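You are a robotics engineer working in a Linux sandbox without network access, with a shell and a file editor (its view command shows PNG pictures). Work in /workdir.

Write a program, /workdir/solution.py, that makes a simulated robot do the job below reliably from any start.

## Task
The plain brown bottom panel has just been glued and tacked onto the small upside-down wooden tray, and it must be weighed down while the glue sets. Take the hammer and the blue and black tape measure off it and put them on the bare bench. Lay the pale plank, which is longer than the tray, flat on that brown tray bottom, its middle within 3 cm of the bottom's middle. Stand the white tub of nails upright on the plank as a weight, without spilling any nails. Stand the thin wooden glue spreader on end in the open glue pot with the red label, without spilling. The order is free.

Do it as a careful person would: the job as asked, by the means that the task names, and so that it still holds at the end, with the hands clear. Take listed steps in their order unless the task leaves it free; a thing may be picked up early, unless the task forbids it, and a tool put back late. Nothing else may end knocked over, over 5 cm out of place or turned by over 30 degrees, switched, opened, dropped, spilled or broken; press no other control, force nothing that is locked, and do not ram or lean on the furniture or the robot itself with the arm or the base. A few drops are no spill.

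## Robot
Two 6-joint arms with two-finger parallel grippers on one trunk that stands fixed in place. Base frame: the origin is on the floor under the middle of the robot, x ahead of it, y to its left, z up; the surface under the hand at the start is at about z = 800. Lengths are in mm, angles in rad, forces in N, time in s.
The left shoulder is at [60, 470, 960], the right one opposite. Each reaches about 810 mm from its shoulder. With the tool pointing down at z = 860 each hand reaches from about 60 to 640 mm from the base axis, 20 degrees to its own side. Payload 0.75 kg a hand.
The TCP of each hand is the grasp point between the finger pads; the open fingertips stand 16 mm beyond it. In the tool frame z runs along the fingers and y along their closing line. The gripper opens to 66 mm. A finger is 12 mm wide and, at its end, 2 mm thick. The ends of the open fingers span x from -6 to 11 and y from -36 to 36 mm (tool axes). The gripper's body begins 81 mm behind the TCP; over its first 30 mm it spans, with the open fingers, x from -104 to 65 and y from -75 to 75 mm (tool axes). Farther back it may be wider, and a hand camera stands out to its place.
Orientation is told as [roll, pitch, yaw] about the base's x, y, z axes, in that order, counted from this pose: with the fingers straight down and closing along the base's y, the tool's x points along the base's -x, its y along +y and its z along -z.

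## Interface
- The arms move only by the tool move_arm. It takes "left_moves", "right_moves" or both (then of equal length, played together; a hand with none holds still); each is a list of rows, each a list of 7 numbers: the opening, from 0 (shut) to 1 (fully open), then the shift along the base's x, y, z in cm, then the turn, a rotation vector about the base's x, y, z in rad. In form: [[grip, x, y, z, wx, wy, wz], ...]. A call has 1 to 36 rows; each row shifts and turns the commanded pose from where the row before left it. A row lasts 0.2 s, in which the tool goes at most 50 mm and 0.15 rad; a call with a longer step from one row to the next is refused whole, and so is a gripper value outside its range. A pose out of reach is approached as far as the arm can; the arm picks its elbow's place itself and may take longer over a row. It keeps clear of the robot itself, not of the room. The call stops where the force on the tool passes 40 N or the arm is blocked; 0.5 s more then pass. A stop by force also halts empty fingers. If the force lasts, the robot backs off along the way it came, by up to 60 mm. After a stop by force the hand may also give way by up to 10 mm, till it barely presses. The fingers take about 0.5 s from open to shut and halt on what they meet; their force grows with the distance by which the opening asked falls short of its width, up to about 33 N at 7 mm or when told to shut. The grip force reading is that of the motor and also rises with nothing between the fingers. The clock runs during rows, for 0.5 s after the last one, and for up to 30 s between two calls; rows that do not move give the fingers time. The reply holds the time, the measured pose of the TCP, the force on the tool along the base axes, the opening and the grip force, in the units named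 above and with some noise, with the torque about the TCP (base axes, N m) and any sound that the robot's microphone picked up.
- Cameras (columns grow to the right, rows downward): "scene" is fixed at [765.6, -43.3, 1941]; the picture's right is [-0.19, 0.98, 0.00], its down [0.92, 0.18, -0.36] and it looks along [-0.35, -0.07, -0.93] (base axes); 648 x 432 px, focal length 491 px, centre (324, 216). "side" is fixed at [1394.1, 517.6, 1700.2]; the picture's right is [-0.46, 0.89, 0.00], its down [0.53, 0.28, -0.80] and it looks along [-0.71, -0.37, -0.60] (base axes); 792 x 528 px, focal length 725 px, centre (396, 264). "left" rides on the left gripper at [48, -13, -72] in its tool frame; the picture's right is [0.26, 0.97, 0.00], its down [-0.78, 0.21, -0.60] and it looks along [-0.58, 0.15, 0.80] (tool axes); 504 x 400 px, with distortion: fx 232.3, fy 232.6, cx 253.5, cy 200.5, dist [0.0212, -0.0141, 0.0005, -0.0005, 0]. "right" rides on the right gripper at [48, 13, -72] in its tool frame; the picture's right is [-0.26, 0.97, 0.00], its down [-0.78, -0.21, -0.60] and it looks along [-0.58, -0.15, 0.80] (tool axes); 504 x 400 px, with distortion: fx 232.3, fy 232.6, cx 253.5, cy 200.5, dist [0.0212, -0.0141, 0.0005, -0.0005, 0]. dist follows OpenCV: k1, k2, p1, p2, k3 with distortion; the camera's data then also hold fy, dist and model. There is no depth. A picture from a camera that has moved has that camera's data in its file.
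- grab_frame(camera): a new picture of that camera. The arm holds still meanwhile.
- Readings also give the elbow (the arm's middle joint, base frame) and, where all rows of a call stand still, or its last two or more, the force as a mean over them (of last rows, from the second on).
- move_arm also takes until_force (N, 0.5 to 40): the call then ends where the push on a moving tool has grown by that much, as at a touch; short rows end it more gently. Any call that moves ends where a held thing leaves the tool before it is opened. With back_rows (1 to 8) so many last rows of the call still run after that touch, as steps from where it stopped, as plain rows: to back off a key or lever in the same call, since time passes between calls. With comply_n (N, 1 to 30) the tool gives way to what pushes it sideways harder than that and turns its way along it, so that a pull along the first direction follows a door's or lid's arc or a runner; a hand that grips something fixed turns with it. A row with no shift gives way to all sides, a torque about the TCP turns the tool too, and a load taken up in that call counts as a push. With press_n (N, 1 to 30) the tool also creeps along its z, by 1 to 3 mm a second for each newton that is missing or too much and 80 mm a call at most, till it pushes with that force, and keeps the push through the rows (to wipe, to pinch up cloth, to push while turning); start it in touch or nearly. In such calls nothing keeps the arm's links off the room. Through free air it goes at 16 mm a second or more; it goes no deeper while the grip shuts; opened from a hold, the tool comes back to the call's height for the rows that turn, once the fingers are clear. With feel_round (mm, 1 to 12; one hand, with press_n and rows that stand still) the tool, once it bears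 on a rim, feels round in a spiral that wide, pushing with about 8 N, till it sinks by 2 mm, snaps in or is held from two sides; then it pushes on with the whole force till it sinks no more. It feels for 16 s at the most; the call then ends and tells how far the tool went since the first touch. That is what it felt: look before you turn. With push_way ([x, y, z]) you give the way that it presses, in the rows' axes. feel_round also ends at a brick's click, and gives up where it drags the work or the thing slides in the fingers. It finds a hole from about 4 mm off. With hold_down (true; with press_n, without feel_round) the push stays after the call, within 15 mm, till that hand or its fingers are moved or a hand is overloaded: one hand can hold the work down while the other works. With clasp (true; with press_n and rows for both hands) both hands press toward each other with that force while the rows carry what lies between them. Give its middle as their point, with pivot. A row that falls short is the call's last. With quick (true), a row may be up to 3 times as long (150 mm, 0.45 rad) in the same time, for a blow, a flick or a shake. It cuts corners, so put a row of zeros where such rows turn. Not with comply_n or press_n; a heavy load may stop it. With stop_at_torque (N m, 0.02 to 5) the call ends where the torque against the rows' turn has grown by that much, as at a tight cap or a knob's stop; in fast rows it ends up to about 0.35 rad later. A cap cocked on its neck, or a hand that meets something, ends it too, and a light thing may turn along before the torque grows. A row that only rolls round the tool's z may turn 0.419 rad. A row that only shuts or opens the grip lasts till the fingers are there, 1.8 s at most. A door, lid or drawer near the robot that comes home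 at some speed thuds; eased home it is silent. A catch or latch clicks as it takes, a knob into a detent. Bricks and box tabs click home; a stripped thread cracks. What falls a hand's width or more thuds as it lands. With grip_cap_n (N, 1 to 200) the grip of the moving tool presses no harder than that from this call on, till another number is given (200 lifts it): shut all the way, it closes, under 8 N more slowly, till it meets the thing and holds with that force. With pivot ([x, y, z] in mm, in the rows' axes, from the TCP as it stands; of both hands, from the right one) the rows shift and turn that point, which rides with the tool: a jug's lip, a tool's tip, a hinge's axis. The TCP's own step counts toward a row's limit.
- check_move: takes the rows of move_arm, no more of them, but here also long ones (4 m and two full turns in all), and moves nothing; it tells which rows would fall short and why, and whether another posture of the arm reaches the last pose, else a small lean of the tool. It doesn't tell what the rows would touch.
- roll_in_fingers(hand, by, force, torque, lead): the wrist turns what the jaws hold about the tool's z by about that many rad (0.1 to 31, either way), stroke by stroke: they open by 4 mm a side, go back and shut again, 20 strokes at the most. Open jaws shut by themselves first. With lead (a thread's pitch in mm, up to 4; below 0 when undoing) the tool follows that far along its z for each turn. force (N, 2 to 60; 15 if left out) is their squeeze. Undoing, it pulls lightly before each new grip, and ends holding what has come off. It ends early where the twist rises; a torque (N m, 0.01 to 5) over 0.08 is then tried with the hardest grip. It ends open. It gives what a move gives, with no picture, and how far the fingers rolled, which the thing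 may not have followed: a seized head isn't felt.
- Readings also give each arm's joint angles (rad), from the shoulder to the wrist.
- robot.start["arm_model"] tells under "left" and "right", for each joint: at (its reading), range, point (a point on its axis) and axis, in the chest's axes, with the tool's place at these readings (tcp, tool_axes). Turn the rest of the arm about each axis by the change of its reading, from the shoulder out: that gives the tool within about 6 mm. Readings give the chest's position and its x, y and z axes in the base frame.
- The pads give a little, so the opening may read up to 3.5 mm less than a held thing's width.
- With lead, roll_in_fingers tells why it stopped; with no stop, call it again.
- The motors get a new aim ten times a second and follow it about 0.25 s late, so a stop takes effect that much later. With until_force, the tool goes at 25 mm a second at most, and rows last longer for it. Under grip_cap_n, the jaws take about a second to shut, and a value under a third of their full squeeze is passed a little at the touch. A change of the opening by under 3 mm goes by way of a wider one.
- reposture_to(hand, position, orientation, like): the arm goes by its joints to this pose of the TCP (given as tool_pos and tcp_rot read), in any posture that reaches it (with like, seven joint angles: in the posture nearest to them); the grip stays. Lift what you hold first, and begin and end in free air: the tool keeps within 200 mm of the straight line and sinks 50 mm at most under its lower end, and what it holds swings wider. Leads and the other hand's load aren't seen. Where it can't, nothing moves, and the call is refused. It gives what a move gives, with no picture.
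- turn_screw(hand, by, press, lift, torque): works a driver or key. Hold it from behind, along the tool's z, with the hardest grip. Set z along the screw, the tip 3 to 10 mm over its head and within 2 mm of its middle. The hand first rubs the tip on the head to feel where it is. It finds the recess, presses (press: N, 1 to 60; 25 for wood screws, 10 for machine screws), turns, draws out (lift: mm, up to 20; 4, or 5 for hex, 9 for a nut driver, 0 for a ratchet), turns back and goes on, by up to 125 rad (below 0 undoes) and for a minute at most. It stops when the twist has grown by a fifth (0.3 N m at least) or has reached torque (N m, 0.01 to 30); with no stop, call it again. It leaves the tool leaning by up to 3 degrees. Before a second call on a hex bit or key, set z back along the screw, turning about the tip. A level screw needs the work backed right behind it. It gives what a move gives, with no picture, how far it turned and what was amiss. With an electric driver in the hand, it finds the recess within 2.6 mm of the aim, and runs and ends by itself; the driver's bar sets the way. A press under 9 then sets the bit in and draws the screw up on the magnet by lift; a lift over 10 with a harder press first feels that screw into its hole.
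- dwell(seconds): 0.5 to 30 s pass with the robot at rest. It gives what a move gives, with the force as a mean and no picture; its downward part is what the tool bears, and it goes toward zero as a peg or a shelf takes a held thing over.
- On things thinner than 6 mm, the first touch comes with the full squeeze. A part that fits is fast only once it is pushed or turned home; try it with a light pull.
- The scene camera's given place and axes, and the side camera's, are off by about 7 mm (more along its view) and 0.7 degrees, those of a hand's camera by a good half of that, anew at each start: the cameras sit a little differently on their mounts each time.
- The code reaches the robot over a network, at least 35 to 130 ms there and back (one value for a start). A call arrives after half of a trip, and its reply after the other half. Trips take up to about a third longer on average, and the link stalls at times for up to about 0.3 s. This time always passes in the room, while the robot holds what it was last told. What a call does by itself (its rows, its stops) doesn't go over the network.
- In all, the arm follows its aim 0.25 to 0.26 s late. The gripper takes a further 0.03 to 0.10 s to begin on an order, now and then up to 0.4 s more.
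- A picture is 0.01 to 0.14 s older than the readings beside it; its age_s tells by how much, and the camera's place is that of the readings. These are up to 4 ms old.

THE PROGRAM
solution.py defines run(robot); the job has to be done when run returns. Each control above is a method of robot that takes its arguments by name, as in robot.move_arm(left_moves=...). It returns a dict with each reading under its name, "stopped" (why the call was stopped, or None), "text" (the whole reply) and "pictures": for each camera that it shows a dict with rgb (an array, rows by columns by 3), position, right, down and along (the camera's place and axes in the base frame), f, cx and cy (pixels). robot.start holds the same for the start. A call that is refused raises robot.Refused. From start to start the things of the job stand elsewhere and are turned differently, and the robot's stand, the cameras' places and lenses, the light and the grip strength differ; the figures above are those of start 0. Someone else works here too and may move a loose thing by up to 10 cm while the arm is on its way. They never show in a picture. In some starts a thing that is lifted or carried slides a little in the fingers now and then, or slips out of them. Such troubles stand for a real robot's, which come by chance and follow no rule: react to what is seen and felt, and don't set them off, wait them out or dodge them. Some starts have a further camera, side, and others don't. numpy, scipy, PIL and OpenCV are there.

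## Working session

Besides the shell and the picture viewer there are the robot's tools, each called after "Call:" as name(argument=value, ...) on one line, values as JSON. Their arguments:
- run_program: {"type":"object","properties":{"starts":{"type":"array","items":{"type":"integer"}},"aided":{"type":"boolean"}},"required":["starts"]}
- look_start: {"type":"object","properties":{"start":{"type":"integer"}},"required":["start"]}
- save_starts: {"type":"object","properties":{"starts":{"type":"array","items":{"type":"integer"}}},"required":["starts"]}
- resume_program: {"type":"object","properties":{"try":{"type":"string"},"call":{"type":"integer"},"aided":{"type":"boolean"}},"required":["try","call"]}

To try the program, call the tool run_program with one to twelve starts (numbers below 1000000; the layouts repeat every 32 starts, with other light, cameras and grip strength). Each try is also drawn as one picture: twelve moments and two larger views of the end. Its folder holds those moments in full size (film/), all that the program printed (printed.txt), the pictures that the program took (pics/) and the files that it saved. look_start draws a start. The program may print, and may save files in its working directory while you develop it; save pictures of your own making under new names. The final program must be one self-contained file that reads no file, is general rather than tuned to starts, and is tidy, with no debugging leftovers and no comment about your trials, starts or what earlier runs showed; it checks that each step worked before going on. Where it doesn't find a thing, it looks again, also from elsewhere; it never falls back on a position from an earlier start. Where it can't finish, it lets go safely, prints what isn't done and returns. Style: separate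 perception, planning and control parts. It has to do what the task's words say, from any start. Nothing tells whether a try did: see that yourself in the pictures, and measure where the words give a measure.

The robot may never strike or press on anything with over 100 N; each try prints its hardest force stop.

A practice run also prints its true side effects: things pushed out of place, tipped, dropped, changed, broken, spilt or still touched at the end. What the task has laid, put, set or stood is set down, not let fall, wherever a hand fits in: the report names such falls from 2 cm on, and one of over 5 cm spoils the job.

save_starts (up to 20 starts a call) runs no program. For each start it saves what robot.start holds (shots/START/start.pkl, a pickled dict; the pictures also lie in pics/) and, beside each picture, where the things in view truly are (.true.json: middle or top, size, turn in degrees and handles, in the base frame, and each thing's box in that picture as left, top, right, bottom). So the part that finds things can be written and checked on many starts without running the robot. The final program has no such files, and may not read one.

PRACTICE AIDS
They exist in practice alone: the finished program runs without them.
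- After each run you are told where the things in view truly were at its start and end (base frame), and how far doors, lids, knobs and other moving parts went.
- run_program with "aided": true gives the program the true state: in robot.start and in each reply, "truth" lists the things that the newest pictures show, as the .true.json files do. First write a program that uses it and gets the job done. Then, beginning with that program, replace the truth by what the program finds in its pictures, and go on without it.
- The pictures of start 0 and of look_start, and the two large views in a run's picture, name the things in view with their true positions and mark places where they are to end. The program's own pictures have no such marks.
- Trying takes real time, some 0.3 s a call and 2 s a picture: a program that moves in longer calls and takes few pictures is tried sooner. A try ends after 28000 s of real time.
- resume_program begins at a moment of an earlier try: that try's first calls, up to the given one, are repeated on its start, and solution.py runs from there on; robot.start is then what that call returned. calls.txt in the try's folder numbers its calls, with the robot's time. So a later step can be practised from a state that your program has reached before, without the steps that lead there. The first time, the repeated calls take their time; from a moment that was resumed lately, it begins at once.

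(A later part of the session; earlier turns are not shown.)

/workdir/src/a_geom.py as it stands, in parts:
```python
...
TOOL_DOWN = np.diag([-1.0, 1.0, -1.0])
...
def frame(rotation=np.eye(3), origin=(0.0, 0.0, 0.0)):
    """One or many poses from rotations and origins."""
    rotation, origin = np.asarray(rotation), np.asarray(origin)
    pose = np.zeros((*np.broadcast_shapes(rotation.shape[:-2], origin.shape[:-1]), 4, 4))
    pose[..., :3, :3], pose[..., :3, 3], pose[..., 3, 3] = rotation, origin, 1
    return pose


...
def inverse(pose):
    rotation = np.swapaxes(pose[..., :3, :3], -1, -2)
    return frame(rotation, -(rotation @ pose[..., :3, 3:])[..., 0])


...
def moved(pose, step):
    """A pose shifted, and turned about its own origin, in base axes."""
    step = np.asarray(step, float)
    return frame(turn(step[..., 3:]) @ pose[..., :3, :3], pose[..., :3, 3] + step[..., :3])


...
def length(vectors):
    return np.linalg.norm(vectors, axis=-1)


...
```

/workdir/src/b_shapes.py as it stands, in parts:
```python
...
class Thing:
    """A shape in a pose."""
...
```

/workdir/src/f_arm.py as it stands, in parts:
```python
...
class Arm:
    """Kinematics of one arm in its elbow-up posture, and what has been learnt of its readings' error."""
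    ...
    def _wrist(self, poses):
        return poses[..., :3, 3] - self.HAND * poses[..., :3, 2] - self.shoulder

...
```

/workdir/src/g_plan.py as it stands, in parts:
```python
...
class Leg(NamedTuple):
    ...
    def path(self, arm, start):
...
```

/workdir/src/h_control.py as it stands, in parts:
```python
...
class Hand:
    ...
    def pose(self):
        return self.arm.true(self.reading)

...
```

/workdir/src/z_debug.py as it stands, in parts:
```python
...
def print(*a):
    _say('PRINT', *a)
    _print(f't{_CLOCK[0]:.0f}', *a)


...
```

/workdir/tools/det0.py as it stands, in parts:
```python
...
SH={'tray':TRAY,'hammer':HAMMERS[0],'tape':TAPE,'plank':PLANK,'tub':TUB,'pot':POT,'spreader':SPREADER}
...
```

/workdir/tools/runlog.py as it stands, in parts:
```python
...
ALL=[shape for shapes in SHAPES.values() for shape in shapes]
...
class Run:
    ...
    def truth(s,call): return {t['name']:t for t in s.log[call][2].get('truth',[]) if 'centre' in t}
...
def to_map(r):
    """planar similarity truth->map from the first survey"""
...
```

View /workdir/view/a.png

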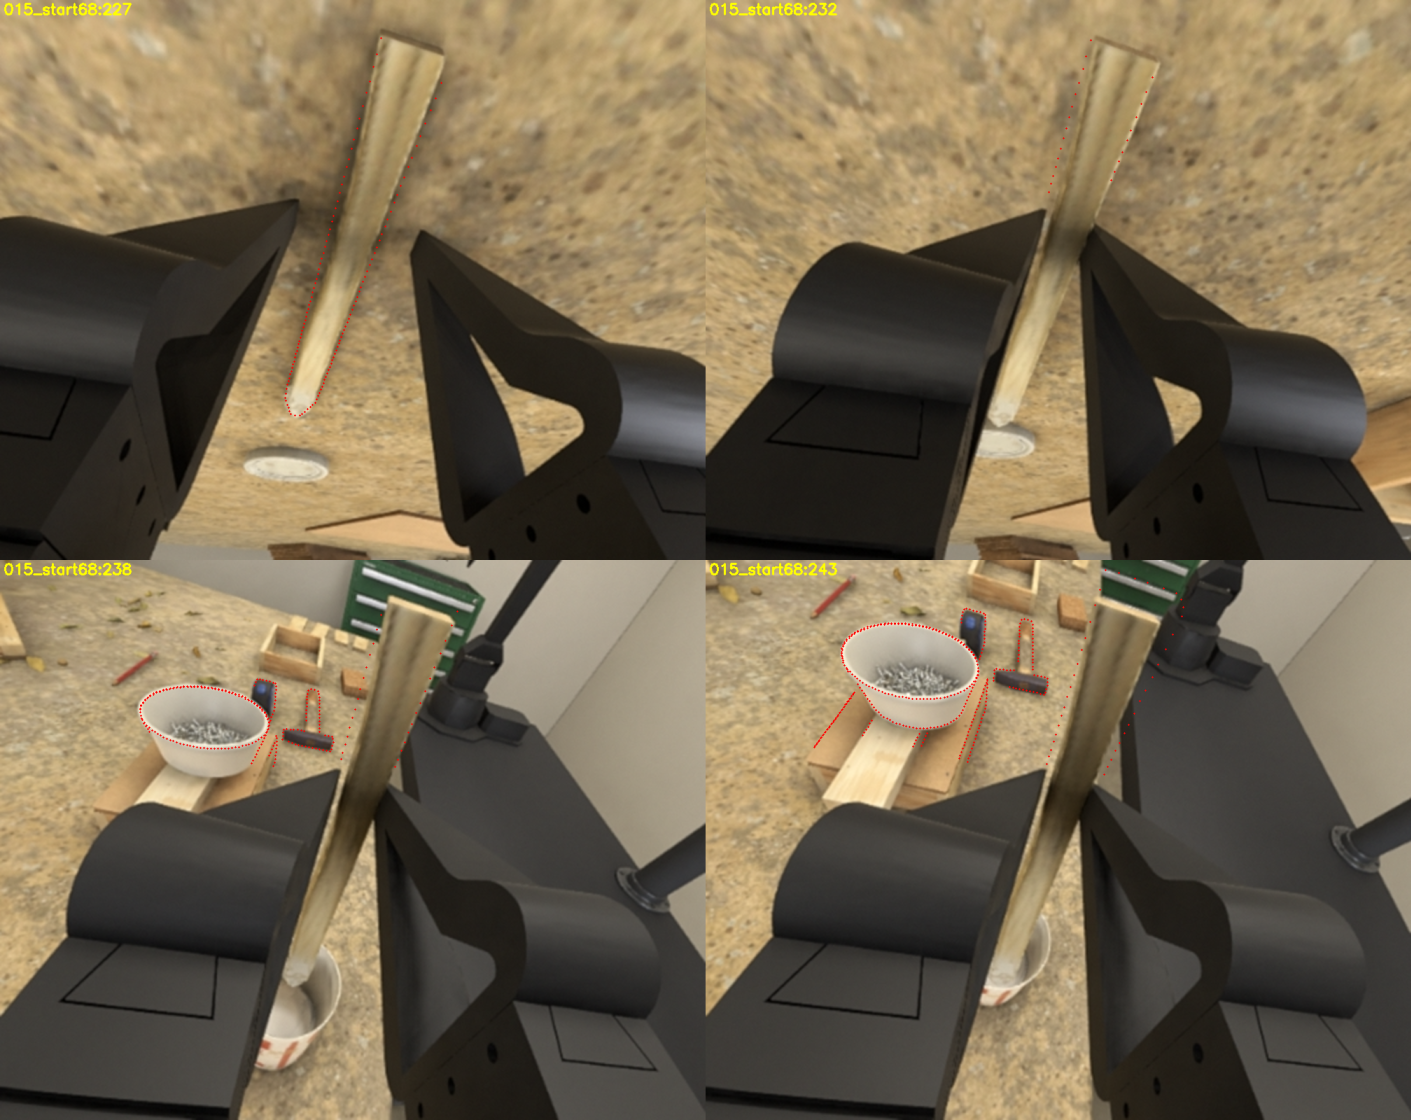

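```bash
cd /workdir/tools && cat > slides.py <<'EOF'
from runlog import *
TN={SH[k].name:NAMES[k] for k in SH}
for name in [os.path.basename(x) for p in sys.argv[1:] for x in sorted(glob.glob('/workdir/runs/'+p+'*'))]:
    r=Run(name); f,dy=to_map(r); line=''; last=None
    for s in r.states:
        if s['camera']=='scene': continue
        if not s.get('load'): last=None; continue
        sh=ALL[s['load'][0]]; t=r.truth(s['call']).get(TN[sh.name]) or (r.truth(s['call']+1).get(TN[sh.name]) if s['call']+1<len(r.log) else None)
        if not t: continue
        tool=s['things'][sh.name][1]@inverse(s['load'][1]); est=Thing(sh,s['things'][sh.name][1])
        d=(np.r_[f(t['centre']),t['centre'][2]]-est.middle)@est.pose[:3,:3]
        dt=t['tilt']-np.degrees(np.arccos(np.clip(est.pose[2,2],-1,1)))
        line+=(f' | {sh.name.split()[-1][:2]}' if last is not sh else ',')+f" {d[0]:.0f} {d[1]:.0f} {d[2]:.0f} t{dt:.0f}"; last=sh
    print(name[4:],line)
EOF
python3 slides.py 015_; cd ..; grep -h "SLID\|IN POT" runs/015_*/debug.txt | cut -c1-170 | sed 's/  */ /g'
```

```text
start57  | me -2 -0 2 t-0, -1 -0 3 t-1 | ha -3 -4 0 t-0, -3 -1 0 t-0 | pl -1 1 2 t0, -0 2 3 t1, 1 1 1 t0 | tu -1 2 1 t1, 0 2 -1 t1, 1 6 13 t3 | tu 0 -4 1 t0, 2 -3 2 t1 | sp 0 -1 1 t-1, -2 -1 2 t1
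start58  | me -1 2 1 t-0, -0 4 -0 t1 | ha 1 -4 -2 t2 | pl 1 2 2 t1, 2 2 2 t1 | pl 1 2 -0 t1, -0 0 1 t-0 | pl -3 1 -0 t1, -2 3 -0 t2 | tu 0 6 6 t3, -0 9 4 t4, -5 3 8 t6 | sp 1 -2 2 t0, 4 1 2 t-0
start65  | me 1 -1 3 t1, 0 -2 2 t1 | ha -1 3 1 t-2, -1 3 1 t2 | pl -1 -0 0 t1, -0 0 1 t0 | pl 0 -2 -3 t5, -15 -3 -6 t14, -15 -1 2 t9 | tu -1 1 4 t3, -0 1 4 t3, 2 -0 -4 t6 | tu -1 -3 4 t3, -1 -3 5 t3, 4 0 3 t6 | sp -1 -1 -0 t1, -2 -0 -0 t-0
start68  | me 1 -1 1 t1, 3 -1 1 t1 | ha 3 1 5 t6, 3 1 4 t8 | pl -1 -0 0 t2, 0 0 0 t2 | tu 4 7 -1 t3, 5 6 -3 t2, -1 -0 -4 t3 | sp 9 -0 5 t0, 13 -0 6 t-1, 7 -1 11 t-12
start71  | me -1 -0 2 t0, 1 0 5 t4 | ha -1 -2 0 t-1, -1 -2 0 t-0 | pl -2 -1 2 t1, 12 -0 4 t-0 | tu -1 -1 -0 t-0, -1 1 -1 t1 | tu 1 -4 2 t-0, 0 -4 3 t1, 2 -4 -4 t-1 | sp -1 -0 2 t1, -5 -1 3 t-1
start72  | me 1 1 2 t0, 2 -0 3 t0 | ha -0 -2 2 t0, 1 -1 2 t-0 | pl -1 -1 1 t1, -3 -1 1 t1 | pl 2 1 9 t3, -10 -0 -0 t3, 2 -0 0 t2 | tu 1 3 1 t1, 0 4 0 t1 | tu 1 -3 4 t-1, 0 -3 4 t-0 | sp 1 -1 1 t-0, 2 -1 2 t1
start75  | me -2 0 1 t-1, -2 -0 -10 t1, 1 0 1 t-0 | ha 2 -0 0 t7, 2 0 -0 t7 | pl 1 -0 0 t1, 1 0 1 t1 | tu -1 6 -3 t2, -2 6 -3 t2, -1 -4 -8 t2 | sp 2 -1 1 t-0, 4 -0 0 t3
start76  | me -3 -1 2 t0, -3 -1 1 t0 | ha 0 5 -0 t-1, -4 5 19 t11 | pl -2 -0 0 t1, -2 -0 1 t0 | tu -2 -3 1 t-1, -2 -4 1 t0 | tu 4 -1 1 t-1, 4 1 1 t1 | sp 6 -0 2 t-1, 4 -0 2 t0
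start77  | me -1 3 4 t1, 0 3 4 t-0 | ha 1 1 1 t-0, -5 -0 17 t10 | pl 1 2 1 t-0, 1 -4 0 t1 | tu -2 -1 0 t-0, -2 1 0 t-0 | tu -2 -2 -0 t1, -2 -5 -1 t1 | sp -1 -2 2 t1, 2 1 3 t1
start78  | me -0 -1 4 t1, -1 -2 2 t0 | ha -0 -2 -0 t-0, 2 -2 -1 t1 | pl -3 0 0 t1 | pl -3 -0 -0 t1, -2 -0 -1 t1 | tu 1 2 1 t1, -2 1 -0 t1 | tu 3 1 1 t1, 3 2 -0 t1 | sp 0 1 2 t1, 1 0 2 t-1
[124 t234] SLID plank [ 532. -149. 893.] 105 tilt 2.9
[170 t328] SLID nail tub [336. -42. 838.] -30 tilt 3.2
[283 t520] IN POT glue spre [317. 173. 897.] 29 tilt 114 edges 0.91 0.43 TRUE [289.0, 176.0, 904.0] yaw -132.0 tilt 104 z [803.0, 1006.0]
[287 t530] IN POT glue spre [345. 188. 905.] -169 tilt 109 edges 1.0 0.29 TRUE [317.0, 205.0, 898.0] yaw 57.0 tilt 64 z [803.0, 993.0]
[252 t451] SLID nail tub [545. -53. 924.] 26 tilt 7.3
[312 t534] IN POT glue spre [423. 333. 897.] -103 tilt 116 edges 0.87 0.32 TRUE [415.0, 315.0, 897.0] yaw -47.0 tilt 64 z [802.0, 993.0]
[315 t540] IN POT glue spre [416. 309. 897.] 133 tilt 114 edges 1.0 0.33 TRUE [415.0, 315.0, 897.0] yaw -47.0 tilt 64 z [802.0, 993.0]
[168 t337] SLID plank [465. 110. 831.] 75 tilt 4.0
[173 t344] SLID plank [587. -50. 891.] 79 tilt 12.6
[218 t426] SLID nail tub [368. 66. 865.] -16 tilt 4.8
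[260 t489] SLID nail tub [582. -48. 929.] -40 tilt 4.8
[319 t577] IN POT glue spre [398. 237. 897.] -26 tilt 115 edges 0.94 1.0 TRUE [423.0, 266.0, 898.0] yaw 67.0 tilt 87 z [800.0, 996.0]
[324 t589] IN POT glue spre [420. 216. 907.] 115 tilt 101 edges 1.0 0.33 TRUE [423.0, 266.0, 898.0] yaw 67.0 tilt 87 z [800.0, 996.0]
[174 t315] SLID nail tub [512. -43. 922.] 45 tilt 1.1
[239 t413] SLID glue spre [ 344. 244. 1042.] -91 tilt 100.7
[254 t430] IN POT glue spre [359. 267. 902.] 154 tilt 112 edges 0.64 0.32 TRUE [425.0, 388.0, 804.0] yaw -94.0 tilt 179 z [798.0, 810.0]
[257 t437] IN POT glue spre [338. 349. 907.] -52 tilt 99 edges 1.0 0.33 TRUE [425.0, 388.0, 804.0] yaw -94.0 tilt 179 z [798.0, 810.0]
[35 t103] SLID tape meas [ 455. -172. 901.] 89 tilt 4.8
[120 t230] SLID plank [ 288. -153. 830.] 90 tilt 1.9
[211 t374] SLID nail tub [ 501. -114. 933.] -45 tilt 0.9
[269 t455] IN POT glue spre [350. 226. 902.] -102 tilt 114 edges 0.69 0.52 TRUE [364.0, 191.0, 898.0] yaw -66.0 tilt 64 z [802.0, 993.0]
[271 t461] IN POT glue spre [371. 209. 905.] 160 tilt 104 edges 0.92 1.0 TRUE [364.0, 191.0, 898.0] yaw -66.0 tilt 64 z [802.0, 993.0]
[174 t321] SLID plank [455. -91. 893.] 50 tilt 1.8
[179 t327] SLID plank [ 505. -105. 886.] 90 tilt 1.0
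[321 t547] IN POT glue spre [237. 209. 905.] 7 tilt 106 edges 0.86 0.55 TRUE [271.0, 187.0, 905.0] yaw -68.0 tilt 83 z [802.0, 1009.0]
[326 t559] IN POT glue spre [266. 236. 901.] -110 tilt 104 edges 0.94 0.33 TRUE [271.0, 187.0, 905.0] yaw -68.0 tilt 83 z [802.0, 1009.0]
[42 t113] SLID tape meas [ 546. -315. 842.] 60 tilt 0.2
[170 t308] SLID nail tub [505. -20. 931.] -15 tilt 0.2
[226 t396] IN POT glue spre [283. 236. 902.] 8 tilt 115 edges 0.89 0.67 TRUE [296.0, 236.0, 897.0] yaw -159.0 tilt 116 z [802.0, 992.0]
[230 t406] IN POT glue spre [277. 240. 907.] 20 tilt 104 edges 0.95 0.44 TRUE [296.0, 238.0, 897.0] yaw -164.0 tilt 116 z [802.0, 992.0]
[79 t169] SLID hammer [ 523. -133. 857.] -101 tilt 14.0
[259 t450] IN POT glue spre [363. 151. 902.] -112 tilt 116 edges 0.8 0.55 TRUE [353.0, 116.0, 898.0] yaw -90.0 tilt 64 z [802.0, 993.0]
[262 t457] IN POT glue spre [349. 111. 897.] 95 tilt 115 edges 0.86 0.5 TRUE [353.0, 116.0, 898.0] yaw -90.0 tilt 64 z [802.0, 993.0]
[99 t211] SLID hammer [ 581. -208. 866.] -101 tilt 13.0
[294 t550] IN POT glue spre [418. 146. 902.] 24 tilt 112 edges 0.9 1.0 TRUE [451.0, 181.0, 905.0] yaw 49.0 tilt 77 z [803.0, 1007.0]
[299 t562] IN POT glue spre [413. 151. 905.] 23 tilt 108 edges 0.47 0.5 TRUE [451.0, 181.0, 905.0] yaw 49.0 tilt 77 z [803.0, 1007.0]
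[295 t520] IN POT glue spre [331. 160. 902.] -111 tilt 112 edges 0.62 0.59 TRUE [316.0, 123.0, 898.0] yaw -71.0 tilt 64 z [802.0, 993.0]
[297 t526] IN POT glue spre [333. 115. 905.] 111 tilt 107 edges 0.74 0.33 TRUE [316.0, 123.0, 898.0] yaw -71.0 tilt 64 z [802.0, 993.0]
```

```bash
cd /workdir && for r in 58 65; do grep -B7 -A1 "STOPPED" runs/015_start$r/debug.txt | grep -v "track lost\|PRINT" | sed 's/  */ /g' | cut -c1-200; grep "PLAN hammer" runs/015_start$r/debug.txt| sed 's/  */ /g'; done; grep -B3 -A8 "PRINT Setb" runs/015_start7[78]/debug.txt -h | grep -v "send\|learn" | sed 's/  */ /g' | cut -c1-260
```

```text
[73 t164] send r 1 [ 2.6 3.3 -3.8 0.2 0.1 -0.3] -> [570.8 -35.8 874.7] F [-15.8 -12.3 2.4] open 47.4
[74 t164] locate FAILED
[76 t166] send r 2 [0. 0. 0. 0. 0. 0.] -> [571. -34.8 874.8] F [-22.3 -17.5 0.3] open 25.4
[76 t166] TAKEN hammer open 25.4 grip 33.0
[77 t168] send r 5 [ 0.5 -0.2 23.8 -0. -0. -0.2] -> [568.3 -36.2 877.3] F [-16.1 -12.3 -6.3] open 25.3
[78 t169] send r 5 [ 2.7 1.6 21.3 1.2 -1.2 -0.3] -> [570. -34.6 885.5] F [ -7.5 -5.6 -11.2] open 25.3
[79 t170] STOPPED stopped in row 2 (right hand): the force on the tool passed its limit at 40 N (the readings are from after the stop); the commanded pose is now the measured one | time_s: 170.5 left_
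[60 t134] PLAN hammer aside_goal ('right', 11.5, 'tips', array([26., -0., 8.]), 'z', array([-5.6, 3.2, -7.6]), 'direct', True)
[73 t167] send r 1 [ 4.8 2.6 -1.9 0.2 0.4 0.3] -> [560. 0.5 871.2] F [-16.6 -18.4 4.1] open 47.7
[74 t167] locate FAILED
[76 t169] send r 2 [0. 0. 0. 0. 0. 0.] -> [560.8 0.5 871.4] F [-12.3 -14.6 4.1] open 22.5
[76 t169] TAKEN hammer open 22.5 grip 31.0
[77 t170] send r 5 [-0.3 0.3 23.8 0. 0.1 0.1] -> [559.7 -0.8 872.8] F [-5.2 -5.6 -6.4] open 22.5
[78 t172] send r 5 [ 1.2 1.4 22.6 0.9 -1.3 0.2] -> [560. -1.3 876. ] F [ -1.1 -1.8 -12.2] open 22.5
[79 t174] STOPPED stopped in row 5 (right hand): the force on the tool passed its limit at 40 N (the readings are from after the stop); the commanded pose is now the measured one | time_s: 173.7 left_
[80 t175] send r 2 [0. 0. 0. 0. 0. 0.] -> [561.5 -0.1 879.6] F [-2.6 -4.5 -0.9] open 22.5
[81 t176] send r 1 [-0.2 0.2 14.9 0. 0.1 0.1] -> [559.7 -2.5 877.3] F [ -9.4 -11.6 -7.1] open 22.5
[82 t177] send r 2 [ 1.9 2.6 17.2 1. -0.9 0.3] -> [561.4 0.1 884.9] F [-4.3 -5. -9.1] open 22.5
[83 t178] STOPPED stopped in row 3 (right hand): the force on the tool passed its limit at 40 N (the readings are from after the stop); the commanded pose is now the measured one | time_s: 178.5 left_
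[61 t134] PLAN hammer aside_goal ('right', 11.2, 'tips', array([ 0. , -28. , 6.4]), 'z', array([-1.6, 7.7, -6.2]), 'direct', True)
[73 t155] track lost [] ['tray [ 567. -162. 826.] 91', 'plank [ 308. -241. 810.] 91', 'nail tub [591. 93. 827.] 0', 'tape meas [ 418. -204. 834.] 92', 'hammer [ 595. -211. 864.] -89', 'glue pot [439. 163. 858.] 0', 'glue spre [490. 399. 804.] 109']
[73 t155] PRINT Setback: not where it was: hammer
[78 t171] track lost [] ['tray [ 567. -162. 826.] 91', 'plank [ 308. -241. 810.] 91', 'nail tub [591. 93. 827.] 0', 'tape meas [ 418. -204. 834.] 92', 'hammer [ 597. -211. 864.] -90', 'glue pot [438. 163. 858.] 0', 'glue spre [489. 400. 804.] 109']
[78 t171] PLAN hammer aside_goal ('right', 3.6, 'tips', array([26. , -0. , 4.8]), 'z', array([-4.6, 0.9, -8.8]), 'direct', True)
--
[130 t260] locate FAILED
[131 t260] track lost [] ['tray [ 567. -162. 826.] 91', 'plank [ 354. -195. 810.] 90', 'nail tub [591. 93. 827.] 0', 'tape meas [ 418. -204. 834.] 93', 'hammer [ 449. -422. 812.] -96', 'glue pot [438. 163. 858.] 0', 'glue spre [489. 401. 804.] 108']
[131 t260] PRINT Setback: not where it was: plank
[137 t274] track lost [] ['tray [ 567. -162. 826.] 91', 'plank [ 354. -195. 810.] 90', 'nail tub [591. 93. 827.] 0', 'tape meas [ 417. -204. 834.] 93', 'hammer [ 449. -422. 812.] -97', 'glue pot [439. 163. 858.] 0', 'glue spre [489. 401. 804.] 108']
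[137 t274] PLAN plank plank_goal ('right', 5.8, 'tips', array([30., 0., 5.]), 'z', array([-4.7, -0. , -8.8]), 'direct', True)
--
[120 t230] locate FAILED
[120 t230] HELD plank [ 374. -195. 834.] 90 tilt 0.3 TRUE [360.0, -196.0, 835.0] yaw 90.0 tilt 1 z [822.0, 848.0] open 53.7
[121 t233] STOPPED stopped in row 5 (right hand): the held thing left the tool; the commanded pose is now the measured one | time_s: 232.7 left_tool_pos: [108.3, 774.6, 1119.3] left_tcp_rot: [-0.021, -0.009, 1.255] left_contact_force: [-0.2, -0.3, 0.2] left_to
[121 t233] PRINT Setback: the plank slipped out of the fingers
[127 t245] track lost ['plank'] ['tray [ 523. -113. 826.] 90', 'plank [ 374. -195. 832.] 90', 'nail tub [567. 174. 827.] 0', 'tape meas [ 508. -416. 834.] 58', 'hammer [ 432. -400. 812.] -119', 'glue pot [325. 138. 858.] 0', 'glue spre [339. 324. 804.] -2']
[127 t245] find ['plank [ 374. -195. 810.] 90']
```

```bash
cd /workdir/tools && sed -i "s/        tool=s\['things'\]\[sh.name\]\[1\]@inverse(s\['load'\]\[1\]); est=Thing(sh,s\['things'\]\[sh.name\]\[1\])/        L0=s['load'][1] if last is not sh else L0; tool=s['things'][sh.name][1]@inverse(s['load'][1]); est=Thing(sh,tool@L0)/" slides.py && python3 slides.py 015_ 014_ && cat > stretch.py <<'EOF'
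from runlog import *
rows=[]
for name in [os.path.basename(x) for p in sys.argv[1:] for x in sorted(glob.glob('/workdir/runs/'+p+'*'))]:
    r=Run(name); st=r.log[0][2]
    for side in ('left','right'):
        arm=Arm(st,side); rd=lambda d:frame(Rotation.from_euler('xyz',d[side+'_tcp_rot']).as_matrix()@TOOL_DOWN,d[side+'_tool_pos'])
        cmd=rd(st)
        for k,(n,kw,rep) in enumerate(r.log):
            if n!='move_arm' or side+'_moves' not in kw: continue
            mv=kw[side+'_moves']; S=[]; stop=rep['stopped']
            if stop and 'row' in stop: mv=mv[:int(stop.split('row ')[1].split()[0])]
            for row in mv: cmd=moved(cmd,np.r_[np.array(row[1:4])*10,row[4:]]); S.append(length(arm._wrist(cmd)))
            m=rd(rep); rows.append((max(S),length(arm._wrist(m)),name,k,side,bool(stop and 'force' in stop),length(np.array(rep[side+'_contact_force'])),(cmd[:3,3]-m[:3,3]).round(),round(rep[side+'_joint angles'][3],2)))
            if stop: cmd=m
for x in sorted(rows,key=lambda x:-x[0])[:40]: print(f'{x[0]:.0f} {x[1]:.0f}',*x[2:6],f'{x[6]:.0f}',*x[7:])
print([(round(x[0]),x[2],x[3]) for x in rows if x[5]])
EOF
python3 stretch.py 015_ 014_
```

```text
start57  | me -2 -0 2 t-0, -1 -0 3 t-1 | ha -3 -4 0 t-0, -3 -1 0 t-0 | pl -1 1 2 t0, -0 2 3 t1, 0 1 3 t-2 | tu -1 2 1 t1, 0 2 -1 t1, -0 3 0 t0 | tu 0 -4 1 t0, 2 -3 2 t1 | sp 0 -1 1 t-1, -2 -1 2 t1
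start58  | me -1 2 1 t-0, -0 4 -0 t1 | ha 1 -4 -2 t2 | pl 1 2 2 t1, 2 2 2 t1 | pl 1 2 -0 t1, -0 0 1 t-0 | pl -3 1 -0 t1, -2 3 -0 t2 | tu 0 6 6 t3, -0 9 4 t4, -1 8 4 t-1 | sp 1 -2 2 t0, 4 1 2 t-0
start65  | me 1 -1 3 t1, 0 -2 2 t1 | ha -1 3 1 t-2, -1 3 1 t2 | pl -1 -0 0 t1, -0 0 1 t0 | pl 0 -2 -3 t5, -2 -4 -11 t11, -1 -4 -12 t-9 | tu -1 1 4 t3, -0 1 4 t3, -1 1 4 t1 | tu -1 -3 4 t3, -1 -3 5 t3, -0 -3 6 t1 | sp -1 -1 -0 t1, -2 -0 -0 t-0
start68  | me 1 -1 1 t1, 3 -1 1 t1 | ha 3 1 5 t6, 3 1 4 t8 | pl -1 -0 0 t2, 0 0 0 t2 | tu 4 7 -1 t3, 5 6 -3 t2, 5 6 -2 t2 | sp 9 -0 5 t0, 13 -0 6 t-1, 12 -1 6 t-2
start71  | me -1 -0 2 t0, -3 0 1 t-0 | ha -1 -2 0 t-1, -1 -2 0 t-0 | pl -2 -1 2 t1, -3 -0 3 t-2 | tu -1 -1 -0 t-0, -1 1 -1 t1 | tu 1 -4 2 t-0, 0 -4 3 t1, 1 -4 4 t-0 | sp -1 -0 2 t1, -5 -1 3 t-1
start72  | me 1 1 2 t0, 2 -0 3 t0 | ha -0 -2 2 t0, 1 -1 2 t-0 | pl -1 -1 1 t1, -3 -1 1 t1 | pl 2 1 9 t3, 1 -0 8 t1, 2 -0 8 t-1 | tu 1 3 1 t1, 0 4 0 t1 | tu 1 -3 4 t-1, 0 -3 4 t-0 | sp 1 -1 1 t-0, 2 -1 2 t1
start75  | me -2 0 1 t-1, -2 -0 -10 t1, -2 0 -10 t-1 | ha 2 -0 0 t7, 2 0 -0 t7 | pl 1 -0 0 t1, 1 0 1 t1 | tu -1 6 -3 t2, -2 6 -3 t2, -2 6 -4 t1 | sp 2 -1 1 t-0, 4 -0 0 t3
start76  | me -3 -1 2 t0, -3 -1 1 t0 | ha 0 5 -0 t-1, 0 5 -1 t-0 | pl -2 -0 0 t1, -2 -0 1 t0 | tu -2 -3 1 t-1, -2 -4 1 t0 | tu 4 -1 1 t-1, 4 1 1 t1 | sp 6 -0 2 t-1, 4 -0 2 t0
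start77  | me -1 3 4 t1, 0 3 4 t-0 | ha 1 1 1 t-0, -1 -0 1 t-1 | pl 1 2 1 t-0, 1 -4 0 t1 | tu -2 -1 0 t-0, -2 1 0 t-0 | tu -2 -2 -0 t1, -2 -5 -1 t1 | sp -1 -2 2 t1, 2 1 3 t1
start78  | me -0 -1 4 t1, -1 -2 2 t0 | ha -0 -2 -0 t-0, 2 -2 -1 t1 | pl -3 0 0 t1 | pl -3 -0 -0 t1, -2 -0 -1 t1 | tu 1 2 1 t1, -2 1 -0 t1 | tu 3 1 1 t1, 3 2 -0 t1 | sp 0 1 2 t1, 1 0 2 t-1
start33  | me -0 0 -1 t-0, -0 -0 -1 t0, 0 -0 -0 t1, -1 0 -1 t-0 | ha -2 -3 -0 t-5, -3 -3 10 t16, -0 -3 -2 t-1 | pl -1 -0 0 t-0, -1 0 1 t1, -2 0 1 t1, -1 0 0 t-0 | pl 2 -0 -1 t-4, 2 0 -1 t-2, 1 0 -0 t3, 2 1 1 t-2 | pl -3 -0 -1 t-0, -3 -0 -0 t1, -3 -0 0 t-1, -3 0 -1 t-1 | tu -3 -0 2 t-0, -4 -0 1 t-0, -4 -1 1 t0, -5 -2 1 t-1 | tu 1 -2 4 t4, 0 -2 4 t3, 1 -2 4 t3, 1 -2 6 t6 | sp -4 -2 3 t-9, -4 -2 4 t-9, -5 -3 3 t-1, -4 -3 3 t-1, -3 -1 4 t-1 | tu -1 -9 5 t3, -2 -9 3 t0, -3 -10 2 t2, -3 -10 1 t1 | tu -1 -1 0 t-0, -1 -2 1 t-0, 0 -2 2 t1, -0 -1 2 t0
start37  | me -1 -1 1 t1, -1 -0 1 t1, -0 -1 1 t0, -0 -1 1 t-1 | ha 0 1 -0 t-0, 0 2 1 t-0, -0 -1 2 t-0, -0 -1 1 t-1 | pl -1 -1 -1 t-0, -2 -1 -1 t1, -1 -0 -0 t1, -1 -0 -0 t-1 | tu -4 -1 3 t2, -4 -1 3 t2, -4 -2 2 t1, -4 -3 3 t1 | sp -2 -3 1 t-0, -2 -3 0 t-0, -2 -1 1 t1, -1 -1 2 t-1
start47  | me -0 -1 1 t-0, 0 -1 1 t0, -1 -1 2 t-0, -1 -0 1 t-1 | ha -2 5 2 t-0, -2 5 1 t1, 0 4 2 t1, -0 4 2 t-1 | pl -2 0 0 t-0, -2 -1 -0 t-1, -3 -0 -5 t2, -3 -0 -6 t-1 | pl 1 0 -0 t-1, 0 1 0 t1, 1 1 0 t1, 2 1 1 t-1 | tu -1 -1 -0 t-0, -1 0 -1 t1, 1 1 -3 t0, 0 1 -4 t-1 | tu 3 -0 3 t-0, 5 1 2 t1, 6 2 3 t1, 6 2 4 t1 | sp -2 -1 1 t0, -2 -1 1 t1 | sp -2 -1 2 t1, -2 -0 2 t2, 2 -1 -1 t4, 2 -1 -0 t2
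start58  | me -2 -1 -1 t1, -1 -0 -0 t0, -0 -0 -1 t1, -1 0 -1 t1 | ha 1 -5 9 t-6, 0 -1 -1 t-1, -0 -2 -2 t2, -1 -2 -1 t-1 | pl -0 -1 1 t-0, -0 -0 2 t1, -0 -0 1 t1, -0 -1 1 t-0 | pl 3 -1 0 t-0, 2 -0 1 t0, 3 -0 3 t1, 3 -0 1 t-1 | tu -1 2 1 t1, -1 1 2 t1, -1 1 2 t2, -0 1 3 t3 | tu 0 -8 2 t-0, 1 -7 0 t1, 1 -7 -1 t1, 1 -7 -0 t-0 | pl 1 -0 0 t-12, 1 -0 1 t-10, 3 1 0 t11, 4 2 12 t15 | tu -0 1 2 t1, -1 1 1 t-0, -1 1 0 t1, -1 1 2 t-1 | tu -0 1 2 t-0, 0 1 1 t-0, 2 0 1 t1, 2 -0 2 t1, 1 -0 2 t1, 1 -1 1 t1, 0 2 1 t0, -0 2 2 t-1 | pl -45 2 -15 t11, -45 1 -17 t10, -45 2 -17 t11, -46 2 -15 t10 | tu -0 2 2 t1, -1 2 1 t1, -0 1 1 t1, -2 2 9 t14
1096 554 015_start72 182 right False 28 [586. 115. -86.] 1.03
1096 554 015_start72 181 right False 28 [585. 116. -86.] 1.03
1096 554 015_start72 185 right False 14 [586. 113. -89.] 1.03
1095 551 015_start72 186 right False 8 [584. 113. -91.] 1.05
1094 550 015_start72 190 right False 13 [583. 113. -97.] 1.07
1094 550 015_start72 189 right False 13 [584. 113. -94.] 1.07
1094 549 015_start72 191 right False 5 [583. 113. -92.] 1.07
1094 549 015_start72 192 right False 4 [583. 113. -92.] 1.07
1094 550 015_start72 188 right False 9 [584. 114. -92.] 1.06
1094 550 015_start72 187 right False 9 [584. 113. -92.] 1.06
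1094 549 015_start72 193 right False 18 [585. 113. -68.] 1.07
1093 550 015_start72 180 right False 16 [586. 117. -87.] 1.06
1092 553 015_start72 176 right False 8 [581. 114. -92.] 1.04
1092 553 015_start72 175 right False 28 [585. 114. -86.] 1.04
1089 549 015_start72 177 right False 8 [582. 113. -92.] 1.07
1088 549 015_start72 194 right False 7 [587. 114. -66.] 1.07
1086 502 015_start72 196 right False 18 [578. 118. -89.] 1.38
1063 512 015_start72 151 right False 11 [577. 114. -83.] 1.32
1049 568 015_start72 243 right False 20 [583. 117. -90.] 0.91
1044 502 015_start72 135 right False 9 [582. 114. -88.] 1.39
1044 501 015_start72 136 right False 11 [582. 114. -89.] 1.39
1044 500 015_start72 137 right False 10 [582. 114. -90.] 1.4
1044 499 015_start72 138 right False 9 [582. 114. -91.] 1.4
1044 498 015_start72 139 right False 8 [582. 113. -94.] 1.41
1044 497 015_start72 140 right False 8 [583. 114. -95.] 1.41
1044 496 015_start72 141 right False 7 [583. 114. -94.] 1.42
1044 495 015_start72 142 right False 8 [583. 114. -94.] 1.42
1044 495 015_start72 143 right False 8 [583. 113. -95.] 1.43
1044 494 015_start72 146 right False 6 [582. 111. -96.] 1.43
1044 494 015_start72 147 right False 5 [582. 112. -94.] 1.43
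1044 494 015_start72 144 right False 12 [582. 112. -98.] 1.43
1044 499 015_start72 284 right False 17 [578. 119. -89.] 1.41
1044 494 015_start72 145 right False 15 [ 582.  112. -101.] 1.43
1043 494 015_start72 148 right False 10 [584. 117. -71.] 1.43
1032 497 015_start72 149 right False 9 [584. 116. -70.] 1.42
1031 541 015_start72 271 right False 7 [584. 113. -93.] 1.13
1031 543 015_start72 270 right False 3 [585. 113. -92.] 1.11
1031 540 015_start72 272 right False 9 [583. 114. -93.] 1.14
1031 538 015_start72 273 right False 9 [583. 114. -92.] 1.15
1031 538 015_start72 274 right False 8 [583. 114. -93.] 1.15
[(568, '015_start58', 79), (574, '015_start65', 79), (571, '015_start65', 83), (592, '014_start33', 77), (608, '014_start47', 293), (605, '014_start47', 127)]
```

```bash
cd /workdir/tools && python3 - <<'EOF'
from runlog import *
np.set_printoptions(precision=2)
for name,calls in (('015_start58',range(72,84)),('015_start65',range(72,90))):
    r=Run(name)
    for c in calls:
        n,kw,rep=r.log[c]
        if n=='move_arm': print(name[4:],c,np.array(rep['right_joint angles']),np.array(rep['right_contact_force']).round(),np.array(rep['right_torque']).round(1),np.sum(kw['right_moves'],0)[1:4].round(1),rep['right_tool_pos'],bool(rep['stopped']))
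print(np.array(r.log[0][2]['arm_model']['right']['range']).T)
r=Run('015_start72'); side='right'
rd=lambda d:np.array(d[side+'_tool_pos']); cmd=rd(r.log[0][2])
for k,(n,kw,rep) in enumerate(r.log):
    if n=='move_arm' and side+'_moves' in kw:
        cmd=cmd+10*np.sum(kw[side+'_moves'],0)[1:4]
        if length(cmd-rd(rep))>60: print(k,len(kw[side+'_moves']),rep['stopped'],rep['text'][:700]); break
EOF
cd ..; grep -h "track lost\|PLAN\|send" runs/015_start72/debug.txt | awk '{n=substr($1,2)+0; if(n>=120&&n<=137) print}' | sed 's/  */ /g' | cut -c1-150
```

```text
start58 72 [ 0.66  0.87  0.    0.96  0.34  0.7  -0.86] [-21. -15.   2.] [-0.1  0.2  0.1] [ 0.4  0.7 -0.8] [566.1, -26.2, 870.2] False
start58 73 [ 0.66  0.89  0.    0.94  0.34  0.7  -0.85] [-16. -12.   2.] [-0.1  0.4  0.1] [ 0.3  0.3 -0.4] [569.4, -23.1, 866.7] False
start58 76 [ 0.66  0.9   0.    0.94  0.34  0.7  -0.85] [-22. -18.   0.] [ 0.4 -0.2 -0.1] [0. 0. 0.] [569.5, -22.1, 866.8] False
start58 77 [ 0.66  0.9   0.    0.91  0.31  0.75 -0.82] [-16. -12.  -6.] [ 0.2 -0.3 -0.1] [ 0.1 -0.   2.4] [567.3, -23.9, 869.3] False
start58 78 [ 0.66  0.9   0.    0.89  0.3   0.77 -0.8 ] [ -8.  -6. -11.] [ 0.2 -0.3 -0.1] [0.3 0.2 2.1] [569.2, -22.3, 877.5] False
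start58 79 [ 0.66  0.89  0.    0.89  0.32  0.75 -0.83] [5. 4. 0.] [-0.1  0.2  0. ] [0.1 0.  1.3] [570.5, -20.9, 879.7] True
start58 80 [ 0.66  0.89  0.    0.89  0.32  0.75 -0.83] [5. 3. 0.] [-0.1  0.1  0. ] [0. 0. 0.] [570.3, -21.0, 879.2] False
start58 81 [ 0.17  0.36  0.    1.88  0.86  0.69 -1.78] [ 17.   4. -11.] [-0.2 -0.3 -0.3] [ -6.6 -27.5  -0. ] [502.6, -293.9, 873.2] False
start58 82 [ 0.17  0.35  0.    1.88  0.86  0.69 -1.79] [ 18.   3. -10.] [0.1 0.3 0.3] [ 0.1 -0.2  0.6] [502.9, -295.0, 879.1] False
start58 83 [ 0.17  0.38  0.    1.92  1.    0.61 -1.97] [4. 0. 4.] [0.  0.2 0.4] [ 0.  0. -4.] [506.3, -295.6, 858.7] False
start65 72 [ 0.89  0.95  0.    0.92 -0.87  0.74  1.23] [-15. -16.   2.] [-0.3  0.1 -0.3] [ 0.9  0.1 -0.7] [567.8, -7.2, 869.6] False
start65 73 [ 0.88  0.97  0.    0.88 -0.84  0.74  1.2 ] [-17. -18.   4.] [-0.2  0.  -0.2] [ 0.5  0.3 -0.2] [572.5, -4.3, 868.0] False
start65 76 [ 0.88  0.98  0.    0.87 -0.84  0.75  1.19] [-12. -15.   4.] [0.1 0.  0. ] [0. 0. 0.] [573.3, -4.2, 868.2] False
start65 77 [ 0.88  0.98  0.    0.85 -0.79  0.78  1.14] [-5. -6. -6.] [ 0.3 -0.2  0.3] [-0.   0.   2.4] [571.8, -5.3, 869.4] False
start65 78 [ 0.88  0.98  0.    0.84 -0.78  0.8   1.11] [ -1.  -2. -12.] [ 0.3 -0.1  0.2] [0.1 0.1 2.3] [571.9, -5.7, 872.6] False
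start65 79 [ 0.88  0.98  0.    0.84 -0.79  0.79  1.13] [-2. -3. -2.] [ 0.2 -0.1  0.3] [0.1 0.2 1.9] [573.6, -4.4, 876.6] True
start65 80 [ 0.88  0.98  0.    0.84 -0.79  0.79  1.13] [-3. -4. -1.] [ 0.1 -0.   0.2] [0. 0. 0.] [573.6, -4.5, 876.2] False
start65 81 [ 0.88  0.98  0.    0.83 -0.77  0.81  1.11] [ -9. -12.  -7.] [ 0.2 -0.   0.2] [-0.   0.   1.5] [571.5, -6.9, 873.9] False
start65 82 [ 0.88  0.98  0.    0.81 -0.75  0.82  1.09] [-4. -5. -9.] [ 0.  0. -0.] [0.2 0.3 1.7] [573.2, -4.1, 881.4] False
start65 83 [ 0.88  0.95  0.    0.89 -0.79  0.8   1.15] [-17. -21.  -1.] [ 0.2 -0.1  0.2] [-15.3 -23.8   1.6] [566.9, -13.5, 870.3] True
start65 86 [ 0.88  0.95  0.    0.87 -0.76  0.82  1.11] [-12. -14.  -5.] [ 0.2 -0.1  0.2] [-0.   0.   1.5] [566.1, -14.2, 870.4] False
start65 87 [ 0.88  0.95  0.    0.87 -0.75  0.83  1.1 ] [13. 15. -8.] [ 0.   0.4 -0.2] [0.1 0.1 1.5] [566.1, -13.1, 872.7] False
start65 88 [ 0.89  0.17  0.    2.18 -1.41  0.76  2.09] [ 10.  10. -10.] [0.4 0.4 0.2] [-14.5 -22.8   1.8] [424.5, -238.7, 915.6] False
start65 89 [ 0.89  0.18  0.    2.21 -1.45  0.76  2.18] [2. 1. 3.] [-0.   0.1 -0.2] [-0.4 -0.3 -2.4] [420.8, -242.1, 907.5] False
[[-3.05 -1.82  0.    0.03 -3.05 -1.83 -3.05]
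 [ 3.05  1.22  0.    3.11  3.05  2.2   3.05]]
125 10 None time_s: 248.7
left_tool_pos: [140.6, 763.0, 1119.2]
left_tcp_rot: [-0.058, 0.017, 1.213]
left_contact_force: [0.0, -0.1, -0.7]
left_torque: [0.03, -0.03, -0.01]
left_opening: 65.9
left_grasp_force: 0.1
left_joint angles: [-1.339, -0.152, 0.0, 1.546, 0.056, 1.773, -0.115]
left_elbow: [63.6, 482.8, 1266.7]
right_tool_pos: [444.1, -130.7, 921.2]
right_tcp_rot: [0.206, 0.091, -2.351]
right_contact_force: [-8.3, -8.6, -1.2]
right_torque: [-0.27, 0.34, -0.13]
right_opening: 55.3
right_grasp_force: 21.6
right_joint angles: [0.803, 0.529, 0.0, 1.288, -0.218, 1.244, -3.06]
right_elbow: [199.6, -326.0, 1189.5]
right hand out of reach, approached as far as the arm can: row 1 (row 1: joint 6 at its end 
[120 t237] send r 5 [ 0.1 0.2 24. -0. -0.1 -0.1] -> [ 251.6 -209.3 833.1] F [ -1.5 -3.4 -11.3] open 55.3
[121 t238] send r 2 [ 5.9 7.3 14.8 2. -1.7 -0.2] -> [ 258.3 -201.5 847.8] F [ -2. -2.5 -10.9] open 55.3
[123 t240] send r 6 [ 0.3 0.6 68.1 -0.1 -0.1 -0.2] -> [ 259.8 -199.3 915.2] F [ -1.8 -1.3 -12. ] open 55.3
[125 t249] send r 46 [240.7 102.1 -2.4 -0.5 7.2 179.3] -> [ 438.7 -123.9 921.7] F [-8.3 -8.6 -1.2] open 55.3
[126 t250] send r 29 [63.6 23.5 -7.8 2.3 -0.5 48.2] -> [ 439.2 -123.5 922.4] F [-5.6 -7.3 0.6] open 55.3
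[127 t251] send r 14 [ 63. 23. -23.6 2.3 -0.2 48. ] -> [ 439.7 -120.1 922.4] F [-1.6 -3.1 3.1] open 55.3
[128 t254] send r 28 [ 62.5 19.6 -23.5 1.9 0.4 47.4] -> [ 438.8 -109.5 911. ] F [3.6 2.9 3.9] open 55.3
[130 t254] track lost [] ['tray [506. -94. 826.] 90', 'plank [ 444. -107. 896.] -134', 'nail tub [540. 176. 827.] 0', 'tape meas [ 357. -215. 834.] 82
[131 t258] send r 26 [ 63.3 8.9 -12. 0.4 4. 43.3] -> [ 437.6 -108.8 906.9] F [6.8 7. 2.1] open 55.3
[132 t259] send r 26 [64.5 8.3 -7.9 0.6 4.6 42.4] -> [ 437.5 -108.8 906.7] F [2.6 2.3 1.6] open 55.3
[133 t261] send r 26 [64.6 8.3 -7.7 0.6 4.7 42.3] -> [ 436.8 -106.2 901.8] F [7.1 7.8 3.2] open 55.3
[134 t262] send r 25 [ 65.2 5.7 -10.8 0.4 6.1 40.8] -> [ 436.6 -106.1 900.8] F [4.9 5.8 2.4] open 55.3
[135 t263] send r 25 [ 65.3 5.5 -16.8 0.3 6. 40.7] -> [ 437.1 -105.6 900.4] F [6.5 6.2 2.9] open 55.3
[136 t264] send r 1 [ 0. 0. -3. 0. 0. 0.] -> [ 436.5 -105.2 898.9] F [6.8 7.8 2.8] open 55.3
[137 t264] send r 1 [ 0. 0. -3. 0. 0. 0.] -> [ 436.3 -105.2 897.2] F [6. 6.7 3.4] open 55.3
```

```bash
cd /workdir && cat > solution.py <<'EOF'
import numpy as np
def run(robot):
    r=robot.start; p0=np.array(r['right_tool_pos']); out=np.array([p0[0]-60,p0[1]+470,0]); out/=np.linalg.norm(out)
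    def go(d,n,tag=None):
        nonlocal r
        r=robot.move_arm(right_moves=[[0,*(np.array(d)/10/n),0,0,0]]*n)
        if tag: print(tag,(np.array(r['right_tool_pos'])-p0).round().tolist(),np.round(r['right_contact_force']).tolist(),np.round(r['right_joint angles'],2)[[1,3]].tolist(),(r['stopped'] or '')[:18])
    def back():
        for k in range(5):
            d=p0-r['right_tool_pos']
            if np.linalg.norm(d)<3: break
            go(d,int(np.linalg.norm(d)/4)+1)
            if r['stopped']: print('   back stop')
    for up,ret,n in [(50,25,12),(60,0,12),(50,12,12),(50,40,12),(60,0,24),(50,25,6),(60,0,4),(50,25,24),(50,12,6)]:
        go(-out*ret+(0,0,up),n,f'up{up} ret{ret} n{n}')
        back()
EOF
```

```text
(no output)
```

Call:
resume_program(try="015_start65", call=76)

```text
start 65: the program ran to its end; ended at 242 s after 37 calls; force stops 2, the hardest at 40 N; side effects: hammer is still touched; picture: runs/016_start65/film.png
truly, at the start (base frame, mm): tape measure middle [535.0, -100.0, 885.0], turned 90.0 degrees; hammer middle [611.0, -88.0, 863.0], turned 90.0 degrees; plank middle [319.0, -13.0, 810.0], turned 90.0 degrees; tray bottom middle [585.0, -40.0, 849.0], turned 90.0 degrees; nail tub middle [622.0, 215.0, 827.0], turned 73.0 degrees; glue spreader middle [420.0, 425.0, 805.0], turned 144.0 degrees; glue pot top [418.0, 250.0, 804.0], turned 18.0 degrees; glue pot middle [418.0, 250.0, 858.0], turned 18.0 degrees; sanding block middle [310.0, -620.0, 815.0], turned 98.0 degrees; tray frame middle [480.0, -685.0, 823.0], turned 94.0 degrees; long slat middle [445.0, -960.0, 806.0], turned 88.0 degrees; short slat middle [300.0, -1000.0, 806.0], turned 86.0 degrees; dry leaf middle [655.0, -622.0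, 803.0], turned 33.0 degrees; short slat middle [370.0, -1005.0, 806.0], turned 93.0 degrees; long slat middle [520.0, -965.0, 806.0], turned 92.0 degrees; tray frame middle [585.0, -40.0, 823.0], turned 90.0 degrees
truly, at the end (base frame, mm): tape measure middle [560.0, -288.0, 833.0], turned 90.0 degrees; hammer middle [632.0, -82.0, 868.0], turned 101.0 degrees; plank middle [319.0, -13.0, 810.0], turned 90.0 degrees; tray bottom middle [585.0, -40.0, 849.0], turned 90.0 degrees; nail tub middle [622.0, 215.0, 827.0], turned 73.0 degrees; glue spreader middle [420.0, 425.0, 805.0], turned 144.0 degrees; glue pot top [418.0, 250.0, 804.0], turned 18.0 degrees; tray frame middle [585.0, -40.0, 823.0], turned 90.0 degrees; nail middle [516.0, 53.0, 842.0], turned 90.0 degrees; glue pot middle [418.0, 250.0, 858.0], turned 18.0 degrees; twig middle [747.0, 261.0, 801.0], turned 29.0 degrees; timber block middle [350.0, 750.0, 822.0], turned 95.0 degrees; glue pot lid middle [650.0, 400.0, 805.0], turned 90.0 degrees; dry leaf middle [619.0, -430.0, 805.0], turned 26.0 degrees
up50 ret25 n12 [-16.0, -20.0, 14.0] [19.0, 22.0, -12.0] [0.86, 1.03] 
up60 ret0 n12 [-3.0, -3.0, 11.0] [4.0, 5.0, -15.0] [0.98, 0.8] 
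up50 ret12 n12 [-9.0, -9.0, 4.0] [0.0, 1.0, -0.0] [0.94, 0.89] stopped in row 12 
up50 ret40 n12 [-29.0, -28.0, 23.0] [19.0, 23.0, -9.0] [0.82, 1.06] 
up60 ret0 n24 [-1.0, -3.0, 19.0] [-0.0, 0.0, -13.0] [1.02, 0.68] 
up50 ret25 n6 [-20.0, -16.0, 17.0] [20.0, 24.0, -9.0] [0.89, 0.95] 
up60 ret0 n4 [-0.0, -2.0, 18.0] [1.0, 2.0, -12.0] [1.02, 0.67] 
up50 ret25 n24 [-20.0, -17.0, 20.0] [20.0, 24.0, -9.0] [0.88, 0.95] 
up50 ret12 n6 [-8.0, -11.0, 3.0] [0.0, 1.0, 0.0] [0.97, 0.83] stopped in row 6 (
```

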